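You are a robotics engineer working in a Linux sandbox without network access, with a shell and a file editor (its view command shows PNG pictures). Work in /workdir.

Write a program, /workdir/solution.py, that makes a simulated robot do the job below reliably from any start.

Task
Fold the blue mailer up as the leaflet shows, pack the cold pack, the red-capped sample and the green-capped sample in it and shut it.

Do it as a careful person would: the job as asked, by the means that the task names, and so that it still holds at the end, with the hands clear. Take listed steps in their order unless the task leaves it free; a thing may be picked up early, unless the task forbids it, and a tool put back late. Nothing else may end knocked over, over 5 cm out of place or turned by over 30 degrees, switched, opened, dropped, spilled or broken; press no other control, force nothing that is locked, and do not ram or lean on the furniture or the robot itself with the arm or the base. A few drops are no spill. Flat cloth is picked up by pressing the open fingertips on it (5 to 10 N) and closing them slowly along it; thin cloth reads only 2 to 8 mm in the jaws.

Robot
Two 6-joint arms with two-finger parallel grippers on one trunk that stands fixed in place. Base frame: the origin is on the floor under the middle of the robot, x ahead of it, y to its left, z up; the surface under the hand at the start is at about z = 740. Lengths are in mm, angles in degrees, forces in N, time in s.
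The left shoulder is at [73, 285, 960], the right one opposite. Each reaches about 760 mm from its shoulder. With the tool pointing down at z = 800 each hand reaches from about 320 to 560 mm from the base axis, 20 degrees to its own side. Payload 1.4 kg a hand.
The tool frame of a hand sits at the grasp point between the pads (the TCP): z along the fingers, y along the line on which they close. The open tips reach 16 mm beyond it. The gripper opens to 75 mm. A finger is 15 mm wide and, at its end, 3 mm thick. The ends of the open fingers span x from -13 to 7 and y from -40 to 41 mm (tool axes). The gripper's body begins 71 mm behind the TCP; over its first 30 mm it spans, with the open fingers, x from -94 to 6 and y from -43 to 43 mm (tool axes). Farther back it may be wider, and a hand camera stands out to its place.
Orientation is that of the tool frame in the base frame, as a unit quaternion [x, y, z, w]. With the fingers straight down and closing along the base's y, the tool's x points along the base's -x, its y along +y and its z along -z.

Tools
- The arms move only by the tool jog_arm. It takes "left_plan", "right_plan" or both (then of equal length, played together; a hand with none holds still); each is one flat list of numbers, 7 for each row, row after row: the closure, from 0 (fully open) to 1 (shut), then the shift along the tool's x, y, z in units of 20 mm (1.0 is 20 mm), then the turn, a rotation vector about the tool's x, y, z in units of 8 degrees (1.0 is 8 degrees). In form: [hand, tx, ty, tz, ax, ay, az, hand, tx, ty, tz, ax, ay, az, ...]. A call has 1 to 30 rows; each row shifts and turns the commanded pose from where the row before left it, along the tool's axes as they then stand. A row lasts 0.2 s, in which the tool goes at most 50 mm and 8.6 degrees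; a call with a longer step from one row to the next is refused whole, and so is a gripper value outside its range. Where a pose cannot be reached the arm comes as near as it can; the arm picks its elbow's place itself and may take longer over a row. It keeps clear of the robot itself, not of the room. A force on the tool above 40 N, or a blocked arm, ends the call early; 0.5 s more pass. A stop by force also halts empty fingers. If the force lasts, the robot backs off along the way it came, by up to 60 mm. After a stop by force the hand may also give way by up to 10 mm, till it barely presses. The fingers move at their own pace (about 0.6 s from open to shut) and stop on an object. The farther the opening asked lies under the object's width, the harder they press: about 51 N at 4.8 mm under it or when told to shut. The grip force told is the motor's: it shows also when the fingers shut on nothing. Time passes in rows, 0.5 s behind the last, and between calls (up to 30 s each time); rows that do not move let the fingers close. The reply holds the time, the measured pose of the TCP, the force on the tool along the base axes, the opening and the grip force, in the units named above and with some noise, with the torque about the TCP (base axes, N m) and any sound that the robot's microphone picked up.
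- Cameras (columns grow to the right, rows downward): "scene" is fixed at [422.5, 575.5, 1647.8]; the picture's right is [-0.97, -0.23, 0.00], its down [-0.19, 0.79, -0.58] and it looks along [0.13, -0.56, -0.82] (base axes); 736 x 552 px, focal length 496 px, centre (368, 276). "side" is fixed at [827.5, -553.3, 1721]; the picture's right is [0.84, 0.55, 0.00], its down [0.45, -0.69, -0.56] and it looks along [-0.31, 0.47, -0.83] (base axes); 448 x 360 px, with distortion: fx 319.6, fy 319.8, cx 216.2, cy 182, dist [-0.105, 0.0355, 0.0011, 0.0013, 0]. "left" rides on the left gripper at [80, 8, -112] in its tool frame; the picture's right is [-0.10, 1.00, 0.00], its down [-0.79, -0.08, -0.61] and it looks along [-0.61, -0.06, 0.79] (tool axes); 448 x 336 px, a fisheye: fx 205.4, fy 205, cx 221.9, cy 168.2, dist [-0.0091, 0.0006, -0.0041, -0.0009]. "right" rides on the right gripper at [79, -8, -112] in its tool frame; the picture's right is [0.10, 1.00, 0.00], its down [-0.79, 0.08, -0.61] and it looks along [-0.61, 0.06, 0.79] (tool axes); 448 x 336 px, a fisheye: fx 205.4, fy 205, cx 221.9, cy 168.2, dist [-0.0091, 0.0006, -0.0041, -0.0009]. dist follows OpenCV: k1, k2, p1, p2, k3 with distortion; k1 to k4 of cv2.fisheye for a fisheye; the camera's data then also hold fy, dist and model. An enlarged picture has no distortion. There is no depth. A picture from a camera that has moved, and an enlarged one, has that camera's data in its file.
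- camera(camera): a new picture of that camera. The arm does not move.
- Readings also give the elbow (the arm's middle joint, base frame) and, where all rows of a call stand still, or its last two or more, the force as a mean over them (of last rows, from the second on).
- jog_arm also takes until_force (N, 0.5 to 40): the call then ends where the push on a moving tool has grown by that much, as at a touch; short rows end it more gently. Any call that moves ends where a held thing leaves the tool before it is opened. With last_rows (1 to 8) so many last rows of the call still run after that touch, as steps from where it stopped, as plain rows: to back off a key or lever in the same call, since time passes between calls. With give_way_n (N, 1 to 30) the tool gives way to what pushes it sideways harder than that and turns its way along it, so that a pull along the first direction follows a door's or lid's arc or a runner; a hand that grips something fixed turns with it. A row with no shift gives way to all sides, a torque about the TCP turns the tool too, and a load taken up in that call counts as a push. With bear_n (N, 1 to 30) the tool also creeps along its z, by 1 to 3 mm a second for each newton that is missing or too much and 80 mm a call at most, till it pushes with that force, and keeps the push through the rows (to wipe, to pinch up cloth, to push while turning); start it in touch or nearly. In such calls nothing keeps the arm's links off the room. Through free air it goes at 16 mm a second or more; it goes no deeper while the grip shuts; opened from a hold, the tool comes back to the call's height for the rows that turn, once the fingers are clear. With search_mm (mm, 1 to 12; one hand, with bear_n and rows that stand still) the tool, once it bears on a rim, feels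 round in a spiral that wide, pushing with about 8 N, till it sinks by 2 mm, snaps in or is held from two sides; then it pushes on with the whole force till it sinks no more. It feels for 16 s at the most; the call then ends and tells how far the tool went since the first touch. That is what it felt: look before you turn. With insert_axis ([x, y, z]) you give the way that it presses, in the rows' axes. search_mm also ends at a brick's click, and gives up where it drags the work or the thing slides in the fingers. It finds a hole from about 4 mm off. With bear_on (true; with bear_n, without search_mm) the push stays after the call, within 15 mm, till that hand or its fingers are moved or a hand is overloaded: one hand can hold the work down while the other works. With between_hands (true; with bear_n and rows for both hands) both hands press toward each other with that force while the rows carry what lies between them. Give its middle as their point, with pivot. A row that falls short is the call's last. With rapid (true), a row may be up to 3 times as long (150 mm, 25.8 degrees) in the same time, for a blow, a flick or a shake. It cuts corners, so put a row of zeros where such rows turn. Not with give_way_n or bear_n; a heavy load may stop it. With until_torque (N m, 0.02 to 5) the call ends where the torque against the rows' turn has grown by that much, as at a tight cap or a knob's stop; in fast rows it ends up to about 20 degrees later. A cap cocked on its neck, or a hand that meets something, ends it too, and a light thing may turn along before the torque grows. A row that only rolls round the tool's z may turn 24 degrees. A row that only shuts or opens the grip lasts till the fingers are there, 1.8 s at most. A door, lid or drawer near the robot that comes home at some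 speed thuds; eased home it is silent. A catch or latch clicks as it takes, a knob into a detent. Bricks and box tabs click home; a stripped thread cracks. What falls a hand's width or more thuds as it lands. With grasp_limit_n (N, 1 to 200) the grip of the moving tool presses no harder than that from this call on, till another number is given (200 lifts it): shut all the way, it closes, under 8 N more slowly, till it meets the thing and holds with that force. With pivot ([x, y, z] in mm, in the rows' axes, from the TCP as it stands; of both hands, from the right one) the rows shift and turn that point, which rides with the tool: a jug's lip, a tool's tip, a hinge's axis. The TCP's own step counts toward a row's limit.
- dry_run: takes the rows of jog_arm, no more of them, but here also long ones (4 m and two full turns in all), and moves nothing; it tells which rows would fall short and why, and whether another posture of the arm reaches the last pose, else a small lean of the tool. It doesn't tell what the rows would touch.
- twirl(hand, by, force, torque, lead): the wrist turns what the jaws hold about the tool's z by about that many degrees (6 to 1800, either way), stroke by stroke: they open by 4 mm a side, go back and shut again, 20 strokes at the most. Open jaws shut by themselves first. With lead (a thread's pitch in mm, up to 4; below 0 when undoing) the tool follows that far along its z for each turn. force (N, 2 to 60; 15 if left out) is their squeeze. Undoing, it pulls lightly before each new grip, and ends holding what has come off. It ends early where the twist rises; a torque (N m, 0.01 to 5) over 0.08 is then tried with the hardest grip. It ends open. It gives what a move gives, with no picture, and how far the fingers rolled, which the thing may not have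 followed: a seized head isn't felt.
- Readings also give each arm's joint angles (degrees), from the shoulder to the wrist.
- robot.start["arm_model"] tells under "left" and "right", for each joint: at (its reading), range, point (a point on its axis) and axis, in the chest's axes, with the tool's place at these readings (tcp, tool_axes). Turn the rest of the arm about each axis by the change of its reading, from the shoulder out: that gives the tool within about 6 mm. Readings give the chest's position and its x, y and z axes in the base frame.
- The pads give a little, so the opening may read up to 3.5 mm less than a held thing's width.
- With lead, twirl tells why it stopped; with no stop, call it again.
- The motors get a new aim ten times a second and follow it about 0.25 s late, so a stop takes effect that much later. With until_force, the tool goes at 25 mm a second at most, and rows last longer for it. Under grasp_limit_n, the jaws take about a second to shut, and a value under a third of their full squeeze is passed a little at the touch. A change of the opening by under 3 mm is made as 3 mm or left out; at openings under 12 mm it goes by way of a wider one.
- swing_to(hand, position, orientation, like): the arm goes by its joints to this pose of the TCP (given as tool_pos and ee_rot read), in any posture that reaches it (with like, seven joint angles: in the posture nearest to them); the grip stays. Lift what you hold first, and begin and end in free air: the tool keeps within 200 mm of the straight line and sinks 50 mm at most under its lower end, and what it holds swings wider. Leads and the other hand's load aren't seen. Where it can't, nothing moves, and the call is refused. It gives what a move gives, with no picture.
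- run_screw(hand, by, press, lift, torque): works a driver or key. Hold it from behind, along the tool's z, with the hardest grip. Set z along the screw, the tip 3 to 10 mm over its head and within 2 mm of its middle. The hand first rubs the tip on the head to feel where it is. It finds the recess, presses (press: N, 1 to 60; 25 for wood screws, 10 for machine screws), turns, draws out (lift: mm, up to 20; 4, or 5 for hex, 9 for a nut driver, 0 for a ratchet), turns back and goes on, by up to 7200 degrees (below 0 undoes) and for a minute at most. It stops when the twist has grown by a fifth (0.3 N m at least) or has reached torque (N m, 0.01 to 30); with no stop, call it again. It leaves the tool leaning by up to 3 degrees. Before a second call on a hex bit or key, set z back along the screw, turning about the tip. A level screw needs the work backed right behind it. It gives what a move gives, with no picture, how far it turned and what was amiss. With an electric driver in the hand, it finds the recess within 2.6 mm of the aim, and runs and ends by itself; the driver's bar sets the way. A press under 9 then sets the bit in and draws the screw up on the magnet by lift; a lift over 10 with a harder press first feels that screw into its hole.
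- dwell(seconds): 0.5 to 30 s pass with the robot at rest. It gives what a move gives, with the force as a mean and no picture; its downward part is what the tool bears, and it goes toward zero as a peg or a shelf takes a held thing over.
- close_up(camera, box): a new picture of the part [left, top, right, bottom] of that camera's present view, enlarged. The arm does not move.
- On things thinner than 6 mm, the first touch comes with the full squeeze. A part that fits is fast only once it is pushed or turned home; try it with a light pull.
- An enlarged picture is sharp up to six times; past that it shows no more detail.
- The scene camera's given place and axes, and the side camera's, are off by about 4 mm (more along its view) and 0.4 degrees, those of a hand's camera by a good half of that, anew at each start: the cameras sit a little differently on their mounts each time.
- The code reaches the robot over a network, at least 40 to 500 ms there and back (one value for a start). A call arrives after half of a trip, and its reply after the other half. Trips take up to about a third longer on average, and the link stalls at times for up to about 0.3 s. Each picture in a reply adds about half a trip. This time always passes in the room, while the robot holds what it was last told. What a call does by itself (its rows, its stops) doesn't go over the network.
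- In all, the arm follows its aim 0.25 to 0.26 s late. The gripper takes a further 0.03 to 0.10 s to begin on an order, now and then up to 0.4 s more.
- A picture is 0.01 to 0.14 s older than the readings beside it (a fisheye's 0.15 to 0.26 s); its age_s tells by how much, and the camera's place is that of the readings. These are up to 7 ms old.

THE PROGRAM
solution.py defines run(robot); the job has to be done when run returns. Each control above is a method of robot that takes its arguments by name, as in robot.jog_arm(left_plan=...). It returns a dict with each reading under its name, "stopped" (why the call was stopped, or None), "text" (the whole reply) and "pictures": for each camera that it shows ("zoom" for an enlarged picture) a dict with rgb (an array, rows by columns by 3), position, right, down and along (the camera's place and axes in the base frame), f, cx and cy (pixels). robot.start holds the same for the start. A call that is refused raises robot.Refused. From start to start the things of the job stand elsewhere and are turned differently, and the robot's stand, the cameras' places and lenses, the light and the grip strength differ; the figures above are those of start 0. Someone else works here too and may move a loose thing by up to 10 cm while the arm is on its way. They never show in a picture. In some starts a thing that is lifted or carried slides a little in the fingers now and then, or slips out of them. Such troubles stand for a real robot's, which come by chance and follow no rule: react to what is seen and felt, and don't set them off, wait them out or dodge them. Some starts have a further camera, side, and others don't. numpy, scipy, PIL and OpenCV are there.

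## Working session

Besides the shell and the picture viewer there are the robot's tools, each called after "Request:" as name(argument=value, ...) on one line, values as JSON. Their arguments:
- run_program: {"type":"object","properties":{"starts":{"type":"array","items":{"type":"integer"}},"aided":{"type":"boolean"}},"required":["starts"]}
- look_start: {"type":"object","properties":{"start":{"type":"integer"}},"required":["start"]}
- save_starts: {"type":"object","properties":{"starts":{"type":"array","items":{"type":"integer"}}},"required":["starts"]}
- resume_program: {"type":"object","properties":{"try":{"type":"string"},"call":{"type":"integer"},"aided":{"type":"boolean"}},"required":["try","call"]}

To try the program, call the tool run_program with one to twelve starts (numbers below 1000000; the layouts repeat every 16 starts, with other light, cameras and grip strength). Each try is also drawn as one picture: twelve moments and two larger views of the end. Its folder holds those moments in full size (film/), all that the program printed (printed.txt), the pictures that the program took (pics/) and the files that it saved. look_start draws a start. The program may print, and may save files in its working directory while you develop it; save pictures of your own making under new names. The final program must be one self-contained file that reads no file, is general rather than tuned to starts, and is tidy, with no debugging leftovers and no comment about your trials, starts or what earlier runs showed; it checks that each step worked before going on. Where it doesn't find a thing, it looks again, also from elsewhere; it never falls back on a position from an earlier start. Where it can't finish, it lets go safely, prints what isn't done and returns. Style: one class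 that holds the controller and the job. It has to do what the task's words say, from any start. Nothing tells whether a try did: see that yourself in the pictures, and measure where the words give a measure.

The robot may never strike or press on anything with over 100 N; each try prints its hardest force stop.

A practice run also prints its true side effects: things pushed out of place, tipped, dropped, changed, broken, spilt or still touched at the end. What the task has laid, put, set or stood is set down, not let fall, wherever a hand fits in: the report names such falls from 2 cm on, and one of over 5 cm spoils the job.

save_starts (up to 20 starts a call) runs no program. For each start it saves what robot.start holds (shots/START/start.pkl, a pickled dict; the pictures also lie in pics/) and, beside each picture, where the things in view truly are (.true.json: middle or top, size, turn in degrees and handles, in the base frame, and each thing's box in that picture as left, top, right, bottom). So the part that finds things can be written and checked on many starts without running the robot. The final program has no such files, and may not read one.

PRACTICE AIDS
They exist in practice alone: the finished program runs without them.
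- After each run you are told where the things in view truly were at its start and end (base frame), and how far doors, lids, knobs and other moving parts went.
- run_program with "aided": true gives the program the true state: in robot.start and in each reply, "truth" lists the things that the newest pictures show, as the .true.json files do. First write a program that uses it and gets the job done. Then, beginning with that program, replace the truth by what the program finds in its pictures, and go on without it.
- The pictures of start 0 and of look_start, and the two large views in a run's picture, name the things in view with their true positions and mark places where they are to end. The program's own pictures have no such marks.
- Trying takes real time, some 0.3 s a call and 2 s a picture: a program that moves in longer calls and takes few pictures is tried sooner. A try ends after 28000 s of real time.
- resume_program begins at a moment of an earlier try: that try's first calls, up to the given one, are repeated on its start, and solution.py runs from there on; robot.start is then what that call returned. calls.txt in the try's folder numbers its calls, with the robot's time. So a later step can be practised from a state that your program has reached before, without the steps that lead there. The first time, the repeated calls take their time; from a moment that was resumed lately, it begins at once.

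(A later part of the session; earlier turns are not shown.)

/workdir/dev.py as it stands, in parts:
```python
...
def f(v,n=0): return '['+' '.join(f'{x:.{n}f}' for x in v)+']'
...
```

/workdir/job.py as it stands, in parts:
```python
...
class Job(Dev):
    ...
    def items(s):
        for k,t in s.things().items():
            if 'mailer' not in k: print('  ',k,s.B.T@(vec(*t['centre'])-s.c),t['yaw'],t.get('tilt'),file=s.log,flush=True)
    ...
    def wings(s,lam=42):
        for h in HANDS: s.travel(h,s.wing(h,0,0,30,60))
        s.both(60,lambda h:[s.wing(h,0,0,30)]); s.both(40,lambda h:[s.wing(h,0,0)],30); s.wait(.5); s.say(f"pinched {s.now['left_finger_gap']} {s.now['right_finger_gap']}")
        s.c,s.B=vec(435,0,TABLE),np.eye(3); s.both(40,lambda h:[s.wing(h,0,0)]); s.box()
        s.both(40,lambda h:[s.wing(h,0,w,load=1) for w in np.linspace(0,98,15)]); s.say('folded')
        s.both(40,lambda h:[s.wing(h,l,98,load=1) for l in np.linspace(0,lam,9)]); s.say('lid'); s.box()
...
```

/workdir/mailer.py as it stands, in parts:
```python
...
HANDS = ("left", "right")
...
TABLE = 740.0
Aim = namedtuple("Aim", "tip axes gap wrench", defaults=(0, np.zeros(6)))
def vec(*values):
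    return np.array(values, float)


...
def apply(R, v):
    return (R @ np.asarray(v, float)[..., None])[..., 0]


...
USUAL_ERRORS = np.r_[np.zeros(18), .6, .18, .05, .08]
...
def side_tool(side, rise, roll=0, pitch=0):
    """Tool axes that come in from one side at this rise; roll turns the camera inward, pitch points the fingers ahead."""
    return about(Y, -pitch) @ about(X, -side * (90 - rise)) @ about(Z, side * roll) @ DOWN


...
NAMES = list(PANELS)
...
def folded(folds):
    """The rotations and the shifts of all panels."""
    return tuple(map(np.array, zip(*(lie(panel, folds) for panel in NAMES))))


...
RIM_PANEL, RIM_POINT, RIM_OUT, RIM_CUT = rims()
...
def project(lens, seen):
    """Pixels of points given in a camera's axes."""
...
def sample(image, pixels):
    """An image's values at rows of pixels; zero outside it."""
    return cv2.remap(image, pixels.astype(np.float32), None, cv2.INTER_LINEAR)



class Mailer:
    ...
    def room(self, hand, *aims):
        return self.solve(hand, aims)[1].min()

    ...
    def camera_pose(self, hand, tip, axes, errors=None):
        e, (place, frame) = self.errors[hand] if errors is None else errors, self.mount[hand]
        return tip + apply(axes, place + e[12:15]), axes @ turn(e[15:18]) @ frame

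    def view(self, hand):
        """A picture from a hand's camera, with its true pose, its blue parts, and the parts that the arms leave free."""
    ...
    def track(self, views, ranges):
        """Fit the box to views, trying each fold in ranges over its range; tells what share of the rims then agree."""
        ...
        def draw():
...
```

```bash
cd /workdir; cat runs/088_start6/log.txt | cut -c1-200 | tail -n +9 | head -150
```

```text
602 roll/latch r[13 -91 19] e[3 2 9] g15
603 roll/latch r[14 -94 17] e[4 0 3] g12 F[0 0 -10] rt=56
604 roll/latch r[13 -94 17] e[3 0 3] g9 F[0 0 -10] rt=59 ri=120
606 roll/latch r[13 -97 16] e[3 -2 2] g9 F[0 0 -18] N[1 2 19]
607 wait 0.5 [2.2 8.9] rt=61 ri=119
608 roll/latch r[11 -98 14] e[1 -3 -0] g9 F[0 0 -24] N[1 1 25]
609 wait 0.5 [2.2 8.9]
610 roll/latch r[9 -102 8] e[-1 -7 -6] g9 F[0 0 -29] N[0 -1 28] rt=63 ri=116
615 wait 4 [2.2 8.9] rt=67 ri=113
616 roll/latch r[8 -101 7] e[-2 -7 -7] g9 F[0 0 -33] N[1 3 31] rt=70 ri=110
621 wait 4 [2.2 9.2] rt=76 ri=104
622 >> heard: click, click
622 >> stopped in row 2 (right hand): the arm was blocked; the commanded pose is now the measured one
623 roll/latch r[16 -95 16] e[6 0 2] g9 rt=81 ri=100 box[421 67 742 -3 0]
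624 roll_sides r[16 -95 16] e[6 0 2] g9
627 roll_sides/let_go l[-2 95 80] e[-3 -1 -3] g44
631 park/travel l[-44 290 138] e[1 1 -2] g44 F=88
631 LOOK roll_sides/look 0.79 0.2s d[-0.9 -1.3] 0.1 B 88/88 rt 90/81 ri 90/100
637 roll/travel l[8 204 61] e[-2 -2 -2] g29
641 roll_sides/roll l[4 97 92] e[-6 -4 -4] g61 F[-0 -2 -1] r[13 -94 16] e[2 2 2] g9 F[0 1 0] lfe=90 lo=90 lt=10 li=30
647 roll_sides/roll l[7 77 19] e[-3 -3 -1] g44 F[-0 -2 -1] r[13 -95 16] e[2 1 2] g9 F[-0 2 0] lt=99 li=50 box[420 65 742 -3 0]
648 roll_sides/roll l[11 80 14] e[1 -0 4] g38 li=57
650 >> stopped in row 2 (left hand): the held thing left the tool; the commanded pose is now the measured one
651 roll/latch l[13 88 15] e[3 0 5] g26 r[12 -93 16] e[2 3 2] g8 F[-0 2 0] lt=88 li=78 box[420 67 742 -3 0]
651 roll/latch l[13 88 15] e[3 0 5] g26
652 >> stopped in row 1 (left hand): the held thing left the tool; the commanded pose is now the measured one
653 >> heard: click, click
653 roll/latch l[14 94 16] e[4 1 6] g15 r[12 -93 16] e[2 3 2] g8 F[-0 2 0] lt=81 li=99
653 roll/latch l[14 94 16] e[4 1 6] g15
655 roll/latch l[13 95 14] e[3 1 0] g12 F[0 0 -10]
656 roll/latch l[13 96 14] e[3 1 0] g9 F[0 0 -10] lt=84 li=96
658 roll/latch l[14 97 16] e[4 2 2] g9
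662 roll_sides/let_go l[-53 96 105] e[0 2 1] g30 box[416 72 742 -2 0]
666 roll_sides/let_go r[-53 -97 102] e[-1 -1 -2] g30 rt=79 box[416 67 741 -2 0]
669 park/travel r[-37 -291 139] e[-3 0 -1] g30 B=89
673 park/travel l[-46 289 140] e[0 0 0] g30
673 LOOK roll_sides/look 0.85 0.3s d[0.6 0.1] 0.0 F 89/89? B 89/89? lid 0/0 lt 90/84 li 90/96
673 saved s7 290
673 ==== 7 pack the three things
673 LOOK pack/stow/look 0.88 0.2s d[0.6 -0.1] 0.0 
679 find/travel l[-4 448 142] e[-2 -0 2] g75
679 MATCH pick/find col 0.69 [389 521] 102 d[-1 0] -2
683 pick/travel l[-27 442 54] e[-2 1 -3] g75
683 MATCH stow/pick col 0.69 [391 521] 102 d[1 0] -2
685 pick/travel l[-25 442 38] e[-1 1 1] g72
686 stow/pick l[-26 442 8] e[-2 1 1] g72
689 stow/pick l[-27 442 5] e[-3 1 -2] g52 col[403 515 748 101 0]
690 wait 0.6 [51.8 30.3]
692 stow/pick l[-26 441 42] e[-2 0 -1] g52 col[404 514 785 101 1]
698 stow/put l[-8 166 42] e[-5 1 -4] g52 col[419 234 785 -1 1]
699 stow/put l[-7 166 100] e[-4 1 -2] g52 col[421 233 843 -2 1]
701 stow/put l[-6 36 99] e[-3 1 -3] g52 col[417 103 842 -1 1]
702 stow/put l[-6 36 35] e[-3 1 -1] g52 col[416 103 778 -1 1]
704 stow/put l[-4 54 14] e[-1 1 -1] g52 col[420 120 757 -2 12]
705 stow/put l[-4 52 14] e[-1 -0 -1] g57 box[415 69 741 -3 0] col[419 121 751 -2 0]
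706 wait 0.5 [56.6 30.3]
708 stow/put l[-3 50 34] e[0 1 -1] g57
709 stow/put l[-3 34 109] e[0 -1 -1] g57
716 in_box/travel l[-10 95 106] e[-0 -0 1] g0
716 MATCH stow/in_box col 0.67 [414 127] 0 d[1 -0] 0
721 park/travel l[-44 290 139] e[-2 -0 -1] g0
721 LOOK pack/stow/look 0.86 0.1s d[0.2 0.9] -0.2 
726 find/travel r[-38 -361 140] e[0 2 0] g75
726 MATCH pick/find red 0.83 [339 -287] 330 d[-1 -3] -1
729 pick/travel r[-70 -360 59] e[1 -0 2] g75
729 MATCH stow/pick red 0.74 [341 -287] 330 d[1 -3] -1
730 pick/travel r[-72 -360 36] e[-3 -1 -1] g66
732 stow/pick r[-70 -360 6] e[-1 -0 -1] g66
734 stow/pick r[-70 -360 5] e[-1 -0 -2] g46
735 wait 0.6 [0.0 45.9]
736 stow/pick r[-69 -360 44] e[1 -0 1] g46 red[335 -289 787 -31 0]
739 stow/put r[-7 -165 45] e[-4 -0 -1] g46 red[406 -95 788 -2 1]
740 stow/put r[-5 -165 100] e[-2 -0 -2] g46 red[406 -94 844 -1 1]
742 stow/put r[-6 -37 100] e[-3 -0 -2] g46 red[412 32 843 -2 1]
744 stow/put r[-6 -37 33] e[-3 0 -3] g46 red[412 32 775 -2 1]
745 stow/put r[-5 -56 14] e[-2 0 -1] g46 red[412 14 756 -2 12]
746 stow/put r[-5 -56 14] e[-2 -0 -1] g51 box[415 66 741 -2 0] red[412 12 751 -1 0]
748 wait 0.5 [0.0 50.7]
749 stow/put r[-4 -54 31] e[-1 -2 -4] g51
750 stow/put r[-4 -37 107] e[-1 -0 -3] g51
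757 in_box/travel r[-10 -95 105] e[-0 -0 -0] g0
757 MATCH stow/in_box red 0.78 [411 17] 0 d[2 -1] -1
757 LOOK pack/stow/look 0.81 0.2s d[0.2 0.4] -0.1 
762 find/travel r[121 -335 141] e[-1 1 1] g75
762 MATCH pick/find gre 0.87 [507 -265] 196 d[-0 -0] -1
765 pick/travel r[91 -338 56] e[-1 0 -1] g75
765 MATCH stow/pick gre 0.74 [505 -265] 198 d[-2 -0] 1
767 pick/travel r[90 -338 37] e[-0 0 -0] g66
768 stow/pick r[89 -338 7] e[-1 0 -0] g66
770 stow/pick r[89 -337 7] e[-1 1 -0] g46
772 wait 0.6 [0.0 45.9]
773 stow/pick r[88 -337 43] e[-2 1 -0] g46 gre[501 -272 784 -165 0]
777 stow/put r[-9 -166 45] e[-6 -1 -1] g46 gre[410 -101 786 176 1]
778 stow/put r[-6 -165 101] e[-3 0 -1] g46 gre[413 -99 842 176 0]
781 stow/put r[-7 -4 101] e[-4 -1 -1] g46 gre[418 62 842 176 1]
782 stow/put r[-7 -3 35] e[-4 -1 -1] g46 gre[418 62 776 176 1]
784 stow/put r[-6 -3 11] e[-3 0 1] g46 gre[418 63 752 176 0]
785 stow/put r[-6 -3 11] e[-3 1 1] g51 red[414 7 751 2 0]
786 wait 0.5 [0.0 50.7]
788 stow/put r[-6 -4 28] e[-3 -1 -2] g51
789 stow/put r[-5 -2 108] e[-2 1 -2] g51
796 in_box/travel r[-10 -94 105] e[0 1 0] g0
796 MATCH stow/in_box gre 0.64 [412 66] 178 d[-2 -2] -1
801 park/travel r[-38 -290 139] e[-0 0 -1] g0
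801 LOOK pack/look 0.82 0.3s d[0.0 -0.1] -0.1 B 81/89? lid -15/0
801 saved s8 360
801 ==== 8 fold the wings
805 fold_wings/travel l[78 159 184] e[-2 1 1] g36
808 fold_wings/travel r[78 -157 184] e[-2 1 2] g36
809 fold_wings l[73 135 150] e[-1 -1 1] g36 r[73 -135 148] e[-2 1 -2] g36
812 fold_wings l[73 136 150] e[-1 -0 0] g2 r[73 -135 148] e[-1 1 -2] g2 lid=-8
813 wait 0.6 [2.2 2.2]
816 fold_wings l[63 136 151] e[-1 0 1] g2 r[61 -134 148] e[-3 2 -2] g2 lid=-1 box[434 -5 742 -3 0] col[440 51 751 -4 0] red[432 -64 752 1 0] gre[437 -9 752 176 0]
816 LOOK fold_wings/look 0.87 0.2s d[0.7 -0.4] 0.4 
823 fold_wings l[16 81 151] e[-1 -0 0] g2 r[16 -81 149] e[-1 -0 -2] g2 lw=98 rw=97
827 fold_wings l[-23 80 100] e[-0 -1 -1] g2 F[0 0 -1] r[-24 -82 100] e[-1 -1 -1] g2 F[0 0 -1] lid=40
827 LOOK fold_wings/look 0.68 0.3s d[-2.2 -1.2] 0.8 lid 39/40 lw 92/99
827 saved s9 372
827 ==== 9 crease the lid
829 crease_lid l[-27 82 99] e[-3 -1 -1] g2 F[0 0 -3] lw=96
830 crease_lid/leave_wing r[-26 -88 99] e[-2 -0 -1] g2 rw=90
833 leave_wing/let_go r[-68 -87 113] e[-2 -1 1] g14 F=89
834 crease_lid/leave_wing r[-69 -167 128] e[-2 0 1] g14
841 crease_lid/travel r[-81 -59 236] e[-1 -0 -1] g38 B=91
843 crease_lid r[-49 -47 201] e[-1 1 -0] g38 col[443 51 751 -5 0]
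846 crease_lid/pinch r[-48 -47 200] e[0 1 -1] g2 box[436 -5 742 -4 0]
847 wait 0.6 [2.2 2.2]
848 crease_lid r[-49 -47 198] e[1 1 -0] g2 F[0 0 -3] tuck=2
849 crease_lid/leave_wing l[-26 88 99] e[-2 0 -1] g2 lw=91
852 leave_wing/let_go l[-68 88 110] e[-1 2 -2] g14 lw=88
853 crease_lid/leave_wing l[-67 167 128] e[-1 0 1] g14
858 park/travel l[-52 288 140] e[-0 -1 -0] g14
858 LOOK crease_lid/look 0.76 0.2s d[0.5 0.1] -0.0 lid 41/41 lw 99/88 rw 97/88
862 crease_lid r[-98 -49 127] e[-3 -1 -5] g2 F[0 0 -3] lid=71 tuck=-2 box[434 -4 741 -5 0] red[429 -64 751 -2 0]
862 LOOK crease_lid/look 0.71 0.2s d[0.7 -2.8] -0.3 lid 71/71
866 press/travel l[46 114 98] e[2 -1 2] g0
869 anchor/press l[43 95 74] e[-1 2 -4] g0 F[0 0 -16]
873 crease_lid r[-52 -45 188] e[-0 3 6] g3 F[0 0 7] l[43 96 74] e[-1 3 -5] g0 F[0 0 -16] lid=33 tuck=46 rw=88 box[433 -5 744 -5 2] red[429 -64 756 -2 2]
879 wait 5 [0.0 3.0] col[440 51 752 -6 2] gre[435 -10 755 174 2]
880 crease_lid r[-71 -49 173] e[-2 -1 -1] g2 F[0 0 -1] l[42 95 74] e[-2 2 -4] g0 F[0 0 -16] lid=45 tuck=24 box[432 -5 742 -5 0] red[427 -64 752 -2 0] gre[434 -10 752 173 0]
883 crease_lid/let_go r[-112 -57 191] e[-2 -0 1] g40
888 park/travel r[-24 -292 140] e[-1 0 0] g40
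888 LOOK crease_lid/look 0.87 0.4s d[-1.4 -2.2] -0.3 lid 46/45 tuck 23/24
888 saved s10 400
888 ==== 10 fold the tuck flap
896 push/travel r[-117 65 182] e[-1 1 0] g0
897 crease_tuck/push r[-101 65 171] e[-1 1 0] g0
903 crease_tuck/push r[-57 65 80] e[2 1 0] g0 F[3 0 -1] l[41 96 74] e[-4 1 -5] g0 F[-3 0 -16] B=88 lid=48 tuck=109
906 wait 3 [0.0 0.0]
910 crease_tuck/push r[-111 65 140] e[-1 1 -0] g0 l[43 96 74] e[-3 2 -5] g0 F[0 0 -16] tuck=62
```

```bash
cd /workdir && cat runs/088_start6/log.txt | cut -c1-220 | tail -n 24; cat runs/088_start6/printed.txt | tail
```

```text
910 crease_tuck/push r[-111 65 140] e[-1 1 -0] g0 l[43 96 74] e[-3 2 -5] g0 F[0 0 -16] tuck=62
916 park/travel r[-21 -291 139] e[-0 1 -1] g0
916 LOOK crease_tuck/push/look 0.85 0.5s d[0.5 -1.2] -0.5 lid 48/48 tuck 63/62
916 saved s11 408
916 ==== 11 shut the lid
920 shut_lid/travel r[-43 49 201] e[-2 -1 1] g75
922 shut_lid r[-32 49 170] e[-1 -1 0] g75
923 shut_lid r[-29 48 158] e[-2 -2 -2] g75 F[1 0 -1] l[43 96 74] e[-2 2 -5] g0 F[-0 -0 -16] tuck=66
925 shut_lid r[-22 48 146] e[0 -2 -2] g75 F[2 -0 -3] l[42 96 74] e[-3 2 -5] g0 F[-2 0 -16] tuck=86
927 shut_lid r[-13 47 140] e[2 -3 -3] g75 F[4 -0 -2] l[42 96 74] e[-4 2 -5] g0 F[-3 -0 -16] tuck=102
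928 shut_lid r[-8 46 140] e[8 -4 2] g61 F[5 -0 -2] l[41 96 74] e[-4 1 -5] g0 F[-4 -0 -16] lid=46 tuck=116
930 shut_lid r[-10 46 140] e[15 -4 7] g39 F[5 -0 -2] l[41 96 74] e[-4 1 -5] g0 F[-4 -0 -16] lid=42 tuck=121
932 shut_lid r[-24 45 125] e[7 -5 -0] g39 F[4 0 -3] l[42 95 74] e[-4 1 -5] g0 F[-3 0 -16] lid=52 tuck=117
934 shut_lid r[-30 45 114] e[6 -5 -1] g39 F[4 0 -3] l[42 95 74] e[-4 1 -5] g0 F[-3 -0 -16] lid=58
936 shut_lid r[-34 45 102] e[6 -5 1] g39 F[4 -0 -3] l[41 95 73] e[-4 1 -5] g0 F[-3 -0 -16] lid=66
940 shut_lid r[-75 42 77] e[-9 -8 -11] g72 F[-1 -0 -4] l[43 96 74] e[-2 2 -5] g0 F[1 0 -16] B=91 lid=83 tuck=96 li=95
943 shut_lid l[43 120 94] e[-2 1 -5] g0 rw=89
946 park/travel l[-59 288 139] e[-1 2 -1] g0
948 shut_lid r[-77 37 60] e[-8 -13 -8] g72 F[-0 0 -12] lid=91 tuck=88
957 wait 8 [0.0 71.8]
959 shut_lid/lift_off r[-69 50 108] e[0 -0 -0] g72
963 park/travel r[-22 -291 140] e[-1 1 -0] g72 ri=102
963 LOOK shut_lid/look 0.87 0.4s d[0.0 1.8] -0.2 lid 88/92? tuck 88/88?
963 saved s12 427
```

View /workdir/runs/088_start6/film.png

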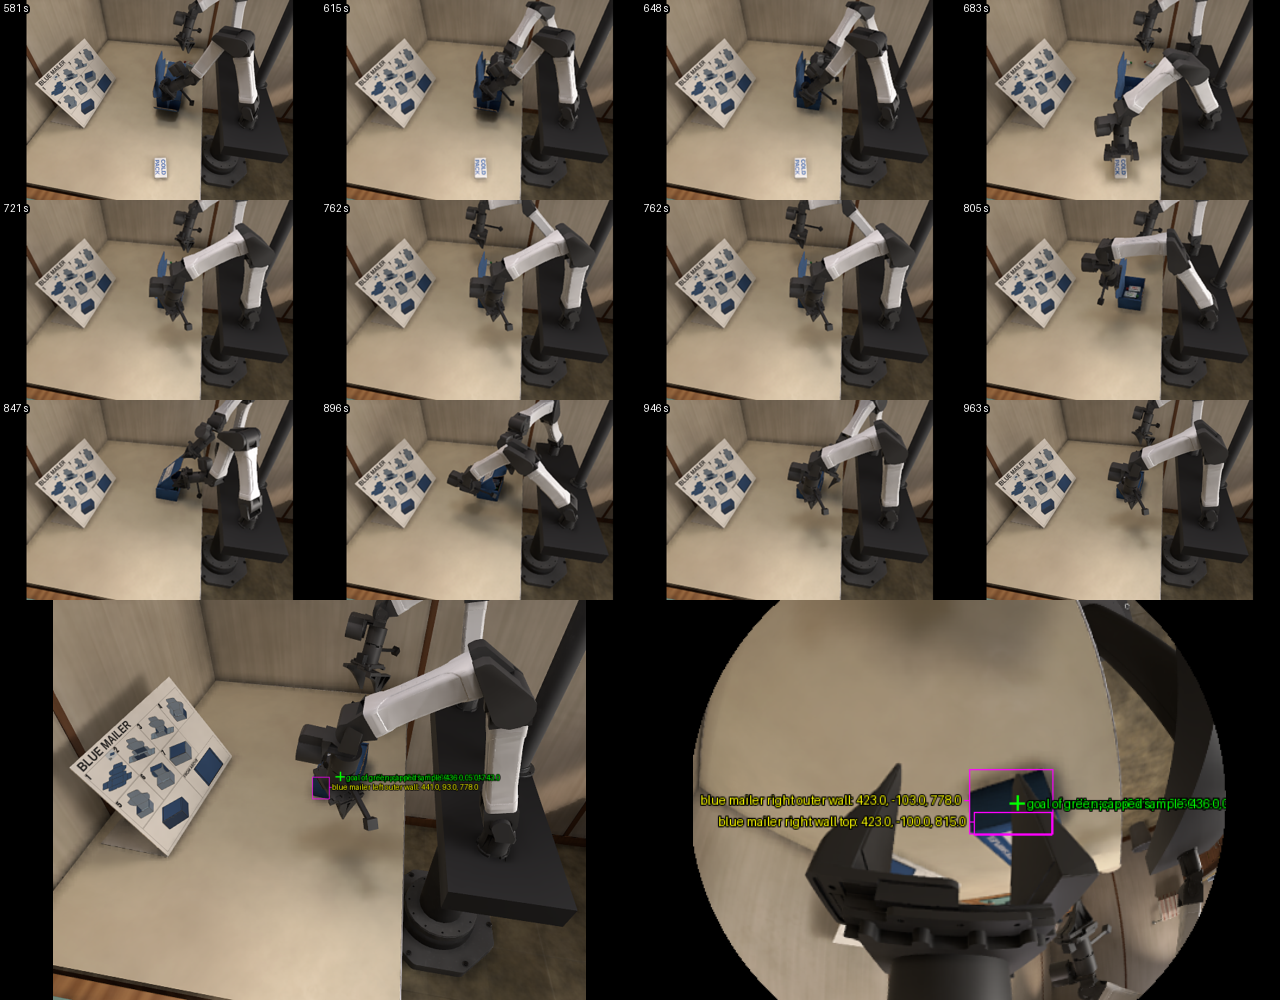

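```bash
cd /workdir; cat u1.py; cat mont.py; ls runs/08[5-8]*/look*.pkl | wc -l; grep -h "rt=" runs/06[7-9]*/log.txt runs/07*/log.txt runs/08[0-4]*/log.txt 2>/dev/null | tail -5 | cut -c1-200; nproc; free -g
```

```text
import pickle,json,time,sys
from mailer import *
np.set_printoptions(precision=1,suppress=True,linewidth=200)
class Fake:
    class Refused(Exception): pass
    def __init__(s,start): s.start=start
    def camera(s,camera): return {'pictures':{camera:s.start['pictures'][camera]}}
def load(n):
    st=pickle.load(open(f'shots/{n}/start.pkl','rb')); t={}
    for c in ('scene','left','right'):
        j=json.load(open(f'shots/{n}/pics/000_{c}.true.json')); t.update({x['name']:x for x in (j if isinstance(j,list) else j['things'])})
    return Mailer(Fake(st)),t
def draw(m,v,folds=None):
    o=cv2.resize(v['lens']['rgb'][...,::-1],None,fx=2,fy=2); o=(o*(.6+.4*cv2.resize(v['free'],None,fx=2,fy=2))[...,None]).astype('u1')
    panel,_,px,fa,line=m.showing(v,folds or m.folds); st=m.strengths(v,px,fa,line,1.5)[0].max(1)
    for p,s,l in zip(px,st,line): cv2.circle(o,tuple(int(x) for x in p*2+1),2,((0,255,255) if l else (0,255,0)) if s>.07 else ((255,0,255) if l else (0,0,255)),-1)
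    return o
if __name__=='__main__':
    ims=[]
    for n in range(16):
        m,t=load(n); t0=time.time(); V=[m.view(h) for h in HANDS]; m.search(V,220,24); t1=time.time(); b=t['blue mailer']
        o=f"{n} {m.centre[:2]-b['centre'][:2]} {m.yaw-b['yaw']-90:.1f} {t1-t0:.1f}s"
        for v in V:
            v['slack']=20; m.fit([v],(30,30,22,14,8,4,3,3),{},roam=.01); f,e=m.support([v],m.folds); o+=f" {f.sum():.0f}/{e.sum():.0f}"
            if n in(0,3,9): ims.append(draw(m,v))
        print(o,f"{time.time()-t1:.1f}s")
    cv2.imwrite('/tmp/a.png',cv2.resize(np.vstack([np.hstack(ims[0::2]),np.hstack(ims[1::2])]),None,fx=.6,fy=.6,interpolation=cv2.INTER_AREA))
import sys
from PIL import Image
def mont(files,cols=3,w=None,out='/tmp/a.png',gain=1):
    ims=[Image.open(f).convert('RGB') for f in files]
    w=w or min(736,1500//cols); h=w*3//4
    W=Image.new('RGB',(w*cols,h*((len(ims)+cols-1)//cols)))
    from PIL import ImageDraw
    for i,im in enumerate(ims):
        im=im.resize((w,h),Image.LANCZOS)
        if gain!=1: im=im.point(lambda v:int(255*(v/255)**(1/gain)))
        ImageDraw.Draw(im).text((3,3),files[i].split('/')[-1][:-4],fill=(255,255,0))
        W.paste(im,((i%cols)*w,(i//cols)*h))
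    W.save(out)
if __name__=='__main__':
    mont(sys.argv[3:],int(sys.argv[1]),gain=float(sys.argv[2]))
28
479 24 [-0.4, -1.1, 23.5] 10.4 0.1 r[ 11.6 -99.6  11.3] e[ 1.7 -4.6 -3.7] F[  1.6  -0.6 -18.2] rt=69 ri=110 box[405  68 742] 2 t0
482 28 [2.1, 1.5, 25.8] 10.4 0.1 r[  10.8 -101.9    8.4] e[ 1.  -6.9 -6.6] F[  1.3  -0.8 -19.8] rt=80 ri=100 box[405  68 743] 2 t1
484 32 [3.0, 1.6, 26.0] 10.4 0.0 r[   9.  -103.2    4.1] e[ -0.8  -8.2 -10.9] F[  1.3  -1.2 -22. ] F=88 B=84 rt=89 ri=92 box[405  68 743] 2 t1
526 open l[13.5 96.1 27. ] e[3.5 1.2 2. ] F[-1.8  0.3  2.7] r[  8.1 -97.9  21.9] e[-1.8 -2.9 -3.1] F[ 0.2 -0.4  0.1] rt=87 box[399  69 741] 1 t0
725 [ 68.  86. 300. 150.] r[-37.3  41.9 101.8] e[32.9 -3.6 13.9] F[ 0.1 -0.7  1.5] rt=86 li=87 lid=79 box[434   1 741] -1 t0
2
               total        used        free      shared  buff/cache   available
Mem:               3           0           3           0           0           3
Swap:              0           0           0
```

```bash
cd /workdir && cat > lk.py <<'E'
"lk.py GLOB [draw]: replay the tracker on saved looks"
import pickle,glob,sys,time
from mailer import *
from dev import SH,f
from u1 import draw
class Off(Mailer):
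    def __init__(s): pass
def load(p):
    r=pickle.load(open(p,'rb')); m=Off(); m.centre,m.yaw,m.folds=r['prior'][0],r['prior'][1],dict(r['prior'][2]); V=[]
    for v in r['views']:
        colour=cv2.GaussianBlur(v['lens']['rgb'].astype(np.float32),(0,0),.6); b=np.log((colour[...,2]+5)/(colour[...,0]+5))
        V.append({**v,'free':np.float32(v['free']),'colour':colour,'red':colour[...,0].copy(),'blue':np.clip((b-.12)/.25,0,1)})
    return m,V,r
def report(m,r,sc):
    o=f"{r['where']} {sc:.2f} "
    if 'truth' in r:
        c,y,tf,fresh,_=r['truth']; o+=f"d{f((m.centre-c)[:2],1)} {m.yaw-y:.1f} "+' '.join(f"{SH[k]} {m.folds[k]:.0f}/{tf[k]:.0f}{'' if k in fresh else '?'}" for k in tf if abs(m.folds[k]-tf[k])>4)
    else: o+=f"{f(m.centre[:2])} {m.yaw:.1f} "+' '.join(f"{SH[k]} {v:.0f}" for k,v in m.folds.items() if abs(v)>2)
    return o
if __name__=='__main__':
    ims=[]
    for p in sorted(sum((glob.glob('runs/'+g+'.pkl') for g in sys.argv[1].split()),[])):
        m,V,r=load(p); sc=m.track(V,r['ranges']); print(p[5:8],p[-7:-4],report(m,r,sc))
        if len(sys.argv)>2: ims.append(np.hstack([draw(m,v) for v in V]))
    if ims: cv2.imwrite('/tmp/a.png',cv2.resize((255*(np.vstack(ims)/255)**.7).astype('u1'),None,fx=.75,fy=.75,interpolation=cv2.INTER_AREA))
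E
python3 lk.py '08[68]*/look*'; python3 lk.py '088*/look360 088*/look427' d
```

```text
086 064 slide/look 0.93 d[0.2 -0.8] 0.0 
086 074 slide/draw/look 0.96 d[1.1 -0.9] 0.1 
086 093 raise_front/start_front/look 0.85 d[-0.2 -1.3] -0.1 
086 100 raise_front/flatten_ear/look 0.88 d[-0.2 -1.1] -0.1 
086 111 push/push_front/look 0.79 d[-0.6 -0.4] -0.6 F 75/85 lfe 11/-5? rfe 0/-10
086 124 fold_front_ear/push/look 0.87 d[-0.7 -0.5] -0.4 lfe 81/86
086 143 fold_back_ear/flip/look 0.82 d[-0.2 -0.8] -0.2 
086 163 fold_back_ear/flip/look 0.90 d[0.6 0.5] 0.1 lbe 90/69
086 175 fold_front_ear/push/look 0.91 d[0.5 0.2] 0.2 lbe 69/52
086 194 raise_side/lift/look 0.77 d[0.3 0.6] -0.2 lbe 52/72 ri 15/11
086 202 nudge/push_front/look 0.71 d[1.2 0.7] -0.1 
086 222 raise_side/lift/look 0.77 d[0.5 -1.4] -0.3 
086 231 raise_back/turn_to/look 0.58 d[-0.1 1.9] -1.3 lbe 72/90
086 239 raise_back/look 0.84 d[0.0 -1.0] 0.2 
086 249 raise_back/turn_to/look 0.76 d[-0.8 -0.5] -0.4 
088 273 roll_sides/look 0.79 d[-0.9 -1.3] 0.1 rt 90/81 ri 90/100
088 290 roll_sides/look 0.85 d[0.6 0.1] 0.0 lt 90/84 li 90/96
088 292 pack/stow/look 0.88 d[0.6 -0.1] 0.0 
088 315 pack/stow/look 0.86 d[0.2 0.9] -0.2 
088 337 pack/stow/look 0.81 d[0.2 0.4] -0.1 
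088 360 pack/look 0.82 d[0.0 -0.1] -0.1 B 81/89? lid -15/0
088 368 fold_wings/look 0.87 d[0.7 -0.4] 0.4 
088 372 fold_wings/look 0.68 d[-2.2 -1.2] 0.8 lw 92/99 rw 92/97
088 388 crease_lid/look 0.76 d[0.5 0.1] -0.0 lw 99/88 rw 97/88
088 391 crease_lid/look 0.71 d[0.7 -2.8] -0.3 
088 400 crease_lid/look 0.87 d[-1.4 -2.2] -0.3 
088 408 crease_tuck/push/look 0.85 d[0.5 -1.2] -0.5 
088 427 shut_lid/look 0.87 d[0.0 1.8] -0.2 
088 360 pack/look 0.82 d[0.0 -0.1] -0.1 B 81/89? lid -15/0
088 427 shut_lid/look 0.87 d[0.0 1.8] -0.2 
```

View /tmp/a.png

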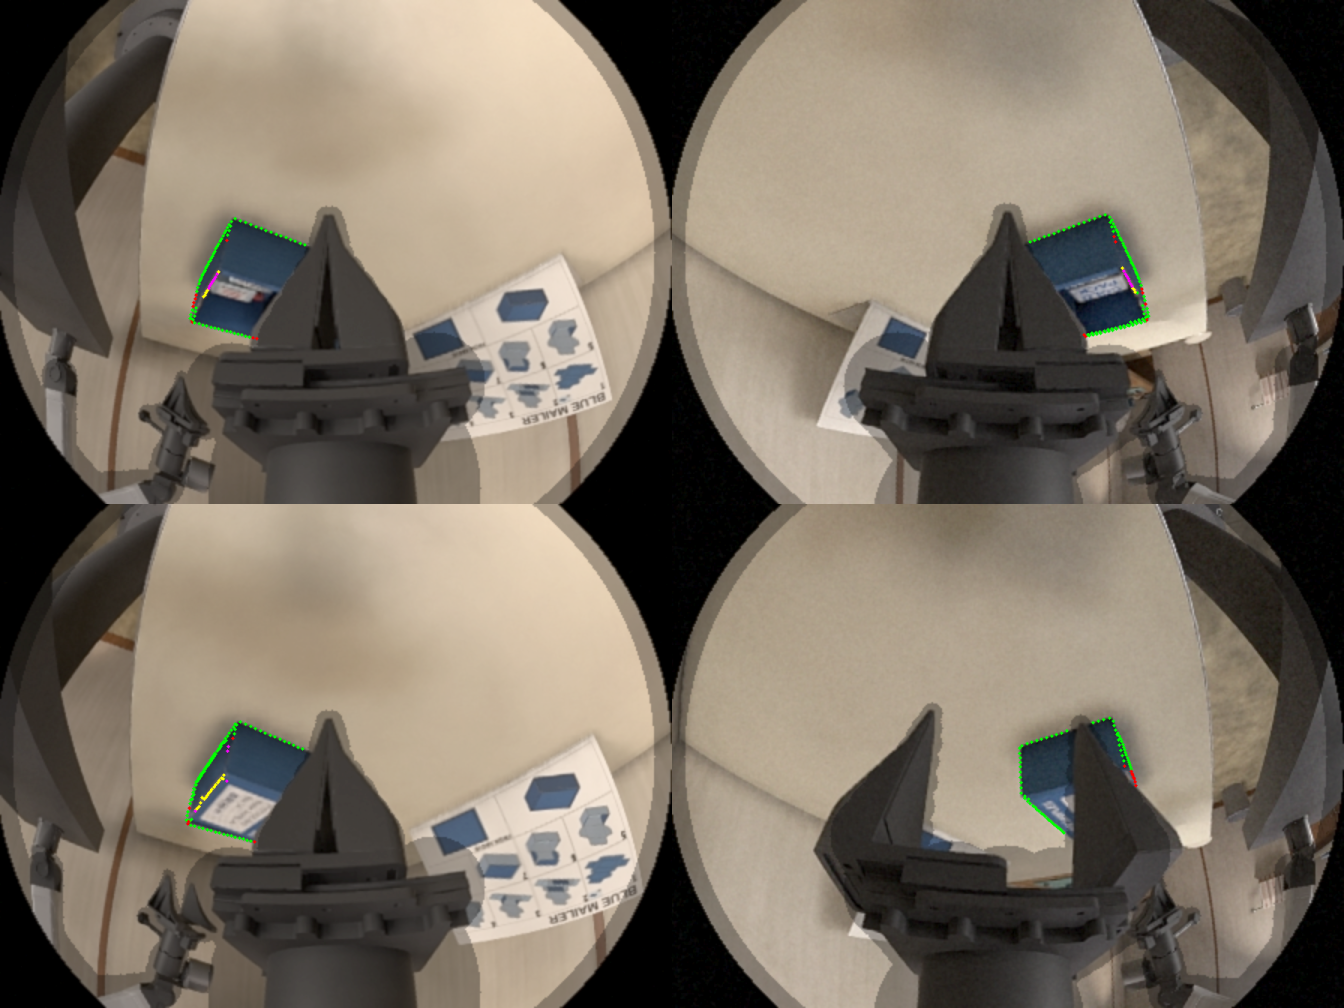

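```bash
cd /workdir && cat > u5.py <<'E'
from u1 import *
import itertools
m,t=load(6); m.errors={h:USUAL_ERRORS.copy() for h in HANDS}
free={}
for g in (0,35,75):
    m.now=dict(m.now); m.now['left_finger_gap']=g; m.now['right_tool_pos']=[300,-600,900]; v=m.view('left'); free[g]=v['free']
lens=v['lens']
z=dict.fromkeys(NAMES[1:],0.)
def both(**k): return {(n.replace('_',' '),s):a for n,a in k.items() for s in(1,-1)}
tray={**z,'front':89,'back':89,**both(front_ear=90,back_ear=90,outer=90,top=90,inner=90)}
S={'flat':z,'half':{**z,'front':84,**both(front_ear=90,back_ear=90,outer=40,inner=12)},'up':tray,'lid':{**tray,'lid':45,'tuck':24,**both(wing=89)},'shut':{**tray,'lid':90,'tuck':88,**both(wing=89)}}
pts={}
for k,fo in S.items():
    T,sh=folded(fo); pts[k]=apply(T[RIM_PANEL],RIM_POINT)+sh[RIM_PANEL]
res=[]
for x,y,zz,rise,roll,pitch in itertools.product((-90,-65,-40),(250,290),(120,150,180),(35,45,55,65),(-70,-50,-25,0,20,45),(0,10,20,30,40)):
    R=side_tool(1,rise,roll,pitch); room=min(m.room('left',Aim(vec(cx+x,cy+y,TABLE+zz),R)) for cx,cy in((385,60),(385,-60),(440,0),(440,90),(440,-90)))
    if room<8: continue
    eye,frame=m.camera_pose('left',vec(x,y,zz),R); sc=[]
    for k,p in pts.items():
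        px=project(lens,(p-eye)@frame); sc.append(min((sample(free[g],px[None])[0]>.9).mean() for g in free))
    res.append((np.mean(sc),room,(x,y,zz,rise,roll,pitch),np.round(sc,2),eye))
res.sort(key=lambda r:-r[0]); np.set_printoptions(precision=2)
for r in res[:25]: print(f'{r[0]:.2f} {r[1]:.0f}',*r[2:4],r[4].round())
print([r for r in res if r[2]==(-40,290,150,65,-50,10)])
E
python3 u5.py
```

```text
1.00 29 (-65, 290, 180, 65, 0, 40) [0.99 1.   0.99 1.   1.  ] [-198.  351.  216.]
1.00 26 (-90, 290, 180, 65, 0, 40) [1.   1.   0.98 1.   1.  ] [-223.  351.  216.]
0.99 18 (-65, 290, 150, 65, 0, 40) [1.   1.   0.97 1.   1.  ] [-198.  351.  186.]
0.99 14 (-40, 290, 150, 55, 0, 40) [0.98 1.   0.99 1.   1.  ] [-165.  370.  176.]
0.99 39 (-65, 290, 180, 65, 0, 30) [0.99 0.99 0.99 1.   1.  ] [-190.  351.  238.]
0.99 14 (-40, 290, 120, 55, 0, 40) [1.   1.   0.97 1.   1.  ] [-165.  370.  146.]
0.99 28 (-90, 290, 150, 65, 20, 30) [0.98 0.98 1.   1.   1.  ] [-219.  326.  220.]
0.99 19 (-90, 290, 180, 45, 0, 40) [0.99 1.   0.97 1.   1.  ] [-205.  386.  195.]
0.99 27 (-90, 290, 180, 55, 0, 40) [1.   1.   0.96 1.   1.  ] [-215.  370.  206.]
0.99 41 (-40, 290, 180, 65, 0, 30) [0.97 0.99 0.99 1.   1.  ] [-165.  351.  238.]
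0.99 18 (-40, 290, 150, 65, 0, 40) [0.97 1.   0.99 1.   1.  ] [-173.  351.  186.]
0.99 13 (-65, 290, 150, 55, 0, 40) [1.   1.   0.96 1.   1.  ] [-190.  370.  176.]
0.99 18 (-90, 290, 150, 65, 0, 40) [1.   1.   0.95 1.   1.  ] [-223.  351.  186.]
0.99 10 (-65, 290, 150, 35, 0, 40) [0.99 1.   0.97 1.   1.  ] [-168.  400.  151.]
0.99 11 (-40, 290, 120, 65, 0, 40) [0.98 0.99 0.98 1.   1.  ] [-173.  351.  156.]
0.99 9 (-90, 290, 120, 65, 20, 40) [0.95 1.   1.   1.   1.  ] [-229.  326.  166.]
0.99 28 (-65, 290, 180, 55, 0, 40) [0.98 1.   0.97 1.   1.  ] [-190.  370.  206.]
0.99 31 (-40, 290, 180, 55, 0, 30) [0.97 0.99 0.99 1.   1.  ] [-158.  370.  228.]
0.99 28 (-40, 290, 180, 55, 0, 40) [0.95 1.   1.   1.   1.  ] [-165.  370.  206.]
0.99 23 (-65, 290, 180, 45, 0, 40) [0.97 1.   0.97 1.   1.  ] [-180.  386.  195.]
0.99 24 (-90, 250, 180, 55, 0, 40) [0.98 1.   0.96 1.   1.  ] [-215.  330.  206.]
0.99 21 (-90, 290, 150, 55, 20, 40) [0.95 1.   0.99 1.   1.  ] [-223.  347.  190.]
0.99 34 (-90, 290, 180, 65, 20, 30) [0.95 0.99 1.   1.   1.  ] [-219.  326.  250.]
0.99 30 (-65, 290, 180, 55, 0, 30) [0.99 0.99 0.96 1.   1.  ] [-183.  370.  228.]
0.99 19 (-40, 290, 120, 45, 0, 40) [1.   0.99 0.95 1.   1.  ] [-155.  386.  135.]
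[(np.float64(0.6661469933184855), np.float64(25.592458134829783), (-40, 290, 150, 65, -50, 10), array([0.75, 0.71, 0.58, 0.61, 0.67]), array([-99.35, 403.39, 229.52]))]
```

```bash
cd /workdir && sed -i 's/itertools.product(.*):$/itertools.product((-60,-40,-20,0,20),(230,260,290),(120,150,180),(35,45,55,65),(-90,-70,-50,-25,0,20,45),(0,10,20,30)):/; s/^for r in res\[:25\].*/for r in [r for r in res if r[4][0]>-125 and r[1]>14][:22]: print(f"{r[0]:.2f} {r[1]:.0f}",*r[2:4],r[4].round())/; /^print(\[r for/d' u5.py && python3 u5.py
```

```text
0.99 32 (20, 290, 180, 55, -25, 30) [0.99 1.   0.95 1.   1.  ] [-80. 397. 217.]
0.99 37 (0, 290, 150, 55, 0, 30) [0.94 0.99 1.   1.   1.  ] [-118.  370.  198.]
0.99 30 (0, 290, 120, 45, 0, 30) [0.96 0.98 0.99 1.   1.  ] [-111.  386.  154.]
0.99 38 (0, 290, 120, 55, 0, 30) [0.95 0.97 1.   1.   1.  ] [-118.  370.  168.]
0.98 29 (20, 290, 120, 45, 0, 30) [0.93 0.99 1.   1.   1.  ] [-91. 386. 154.]
0.98 42 (20, 290, 180, 65, -25, 30) [0.98 0.99 0.95 1.   1.  ] [-89. 381. 232.]
0.98 16 (-40, 260, 150, 35, -25, 30) [0.99 1.   0.93 1.   1.  ] [-119.  388.  151.]
0.98 24 (0, 290, 150, 45, 0, 30) [0.93 0.99 0.99 1.   1.  ] [-111.  386.  184.]
0.98 19 (-20, 290, 180, 45, -25, 30) [0.99 1.   0.92 1.   1.  ] [-110.  409.  200.]
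0.98 33 (0, 290, 180, 55, -25, 30) [0.99 1.   0.92 1.   1.  ] [-100.  397.  217.]
0.98 16 (-20, 260, 150, 35, -25, 30) [0.98 1.   0.93 1.   1.  ] [-99. 388. 151.]
0.98 31 (0, 290, 180, 55, 0, 30) [0.91 1.   1.   1.   1.  ] [-118.  370.  228.]
0.98 43 (20, 290, 120, 55, 0, 30) [0.92 0.99 1.   1.   1.  ] [-98. 370. 168.]
0.98 19 (0, 290, 180, 45, -25, 30) [0.98 1.   0.93 1.   1.  ] [-90. 409. 200.]
0.98 32 (-20, 290, 180, 55, -25, 30) [1.   1.   0.91 1.   1.  ] [-120.  397.  217.]
0.98 25 (20, 290, 150, 45, -25, 30) [0.99 1.   0.92 1.   1.  ] [-70. 409. 170.]
0.98 19 (20, 290, 180, 45, -25, 30) [0.97 1.   0.95 1.   1.  ] [-70. 409. 200.]
0.98 36 (-20, 260, 180, 55, -25, 30) [0.99 1.   0.92 1.   1.  ] [-120.  367.  217.]
0.98 38 (0, 260, 150, 55, 0, 30) [0.92 0.99 0.99 1.   1.  ] [-118.  340.  198.]
0.98 25 (0, 290, 150, 45, -25, 30) [0.99 1.   0.91 1.   1.  ] [-90. 409. 170.]
0.98 25 (-20, 290, 150, 45, -25, 30) [1.  1.  0.9 1.  1. ] [-110.  409.  170.]
0.98 19 (20, 290, 180, 55, -25, 20) [0.98 0.98 0.95 1.   1.  ] [-72. 397. 234.]
```

```bash
cd /workdir && cat dry.py
```

```text
"offline reach / clearance check of the whole chain"
import sys,traceback
from u1 import *
import mailer
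class Dry(Mailer):
    def __init__(s,n,place=None):
        m,s.t=load(n); s.__dict__.update(m.__dict__); b=s.t['blue mailer']; s.centre,s.yaw=vec(*b['centre'][:2],TABLE),b['yaw']+90
        s.things={k:(vec(*s.t[k]['centre'][:2],TABLE),s.t[k]['yaw']) for k in SIZES}; s.stat={}; s.calls=0; s.rowsn=0; s.pics=0; s.place=place; s.hold_w={}
    def note(s,key,v):
        f=[x.name for x in traceback.extract_stack() if x.filename.endswith('mailer.py') and x.name not in('until','go','braced','move','run','<lambda>')]
        k=(key,'/'.join(f[-3:])); s.stat[k]=min(s.stat.get(k,999),v)
    def pose(s,h): return s.goal[h][:2]
    def angles(s,h): return s.solve(h,[s.goal[h]])[0][0]
    def opening(s,h): return max(s.goal[h].gap,s.hold_w.get(h,2.2))
    def wait(s,t): s.calls+=1
    def look(s,r=None): s.pics+=2
    def survey(s):
        for h in sorted(HANDS,key=lambda h:-abs(s.goal[h].tip[1])): s.park(h)
    def view(s,h): s.pics+=1
    def match(s,v,name,*a): return (1,*s.things[name])
    def pick(s,name): s.hold_w[CARRIER[name]]=SIZES[name][1]; super().pick(name)
    def put(s,name,*a): super().put(name,*a); s.hold_w={}
    def slide(s):
        if s.place is None: super().slide()
        else:
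            d=vec(*s.place[:2],TABLE)-s.centre; s.centre=s.centre+d; s.yaw=s.place[2]; s.near,s.far=HANDS[::1 if s.centre[1]>0 else -1]
            for h in HANDS: s.goal[h]=s.goal[h]._replace(tip=s.goal[h].tip+(0,d[1],0)); s.wanted[h]=s.angles(h); s.command[h]=forward(h,s.wanted[h])[:2]
        s.at_work=(s.centre[:2].round(),s.yaw)
    def move(s,speed,paths,grip=None,stops=2):
        steps=s.spaced(speed,paths); s.sounds='click click'
        for h,a in steps.items(): s.note('room',s.room(h,*a))
        plans={h:s.rows(h,a) for h,a in steps.items()}; n=len(next(iter(plans.values()))); s.calls+=-(-n//30); s.rowsn+=n
        for i in sorted({*range(0,n,3),n-1}):
            B=[s.balls(h,[steps[h][i] if h in steps else s.goal[h]]) for h in HANDS]
            s.note('hands',(norm(B[0][0][0][:,None]-B[1][0][0][None],axis=2)-B[0][1][:,None]-B[1][1]).min())
            cmd={h:plans[h][i][1][2] if h in plans else s.command[h] for h in HANDS}
            B=[s.balls(h,[Aim(p+R@TIP,R,(steps[h][i] if h in steps else s.goal[h]).gap)]) for h,(p,R) in cmd.items()]
            s.note('cmd',(norm(B[0][0][0][:,None]-B[1][0][0][None],axis=2)-B[0][1][:,None]-B[1][1]).min())
            for h in plans:
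                p,R=cmd[h]; c=p+(CORNERS+TIP)@R.T; s.note('beam',np.maximum(c[:,0]-BEAM_FRONT,c[:,2]-BEAM_TOP).min())
        for h,r in plans.items(): s.wanted[h],s.slip[h],s.command[h],s.goal[h]=r[-1][1]
    def go(s,h,speed,*a,grip=None):
        if speed==125: s.note('route',s.clearance(h,a).min())
        super().go(h,speed,*a,grip=grip)
LIM=dict(room=9,hands=25,cmd=25,beam=8,route=99)
def one(n,place=None):
    d=Dry(n,place); t0=time.time(); bad=[]
    for name,step in d.steps():
        try: step()
        except RuntimeError as e: bad.append(f'FAIL {name}: {e} {[x.name for x in traceback.extract_tb(e.__traceback__)][1:-1]}'); break
    print(n,getattr(d,'at_work',''),f'calls {d.calls} rows {d.rowsn} pics {d.pics} {time.time()-t0:.0f}s',*bad,'; '.join(f'{k} {w} {v:.0f}' for (k,w),v in d.stat.items() if v<LIM[k]),flush=True)
if __name__=='__main__':
    for a in sys.argv[1:]:
        a=eval(a); one(*a) if isinstance(a,tuple) else one(a)
```

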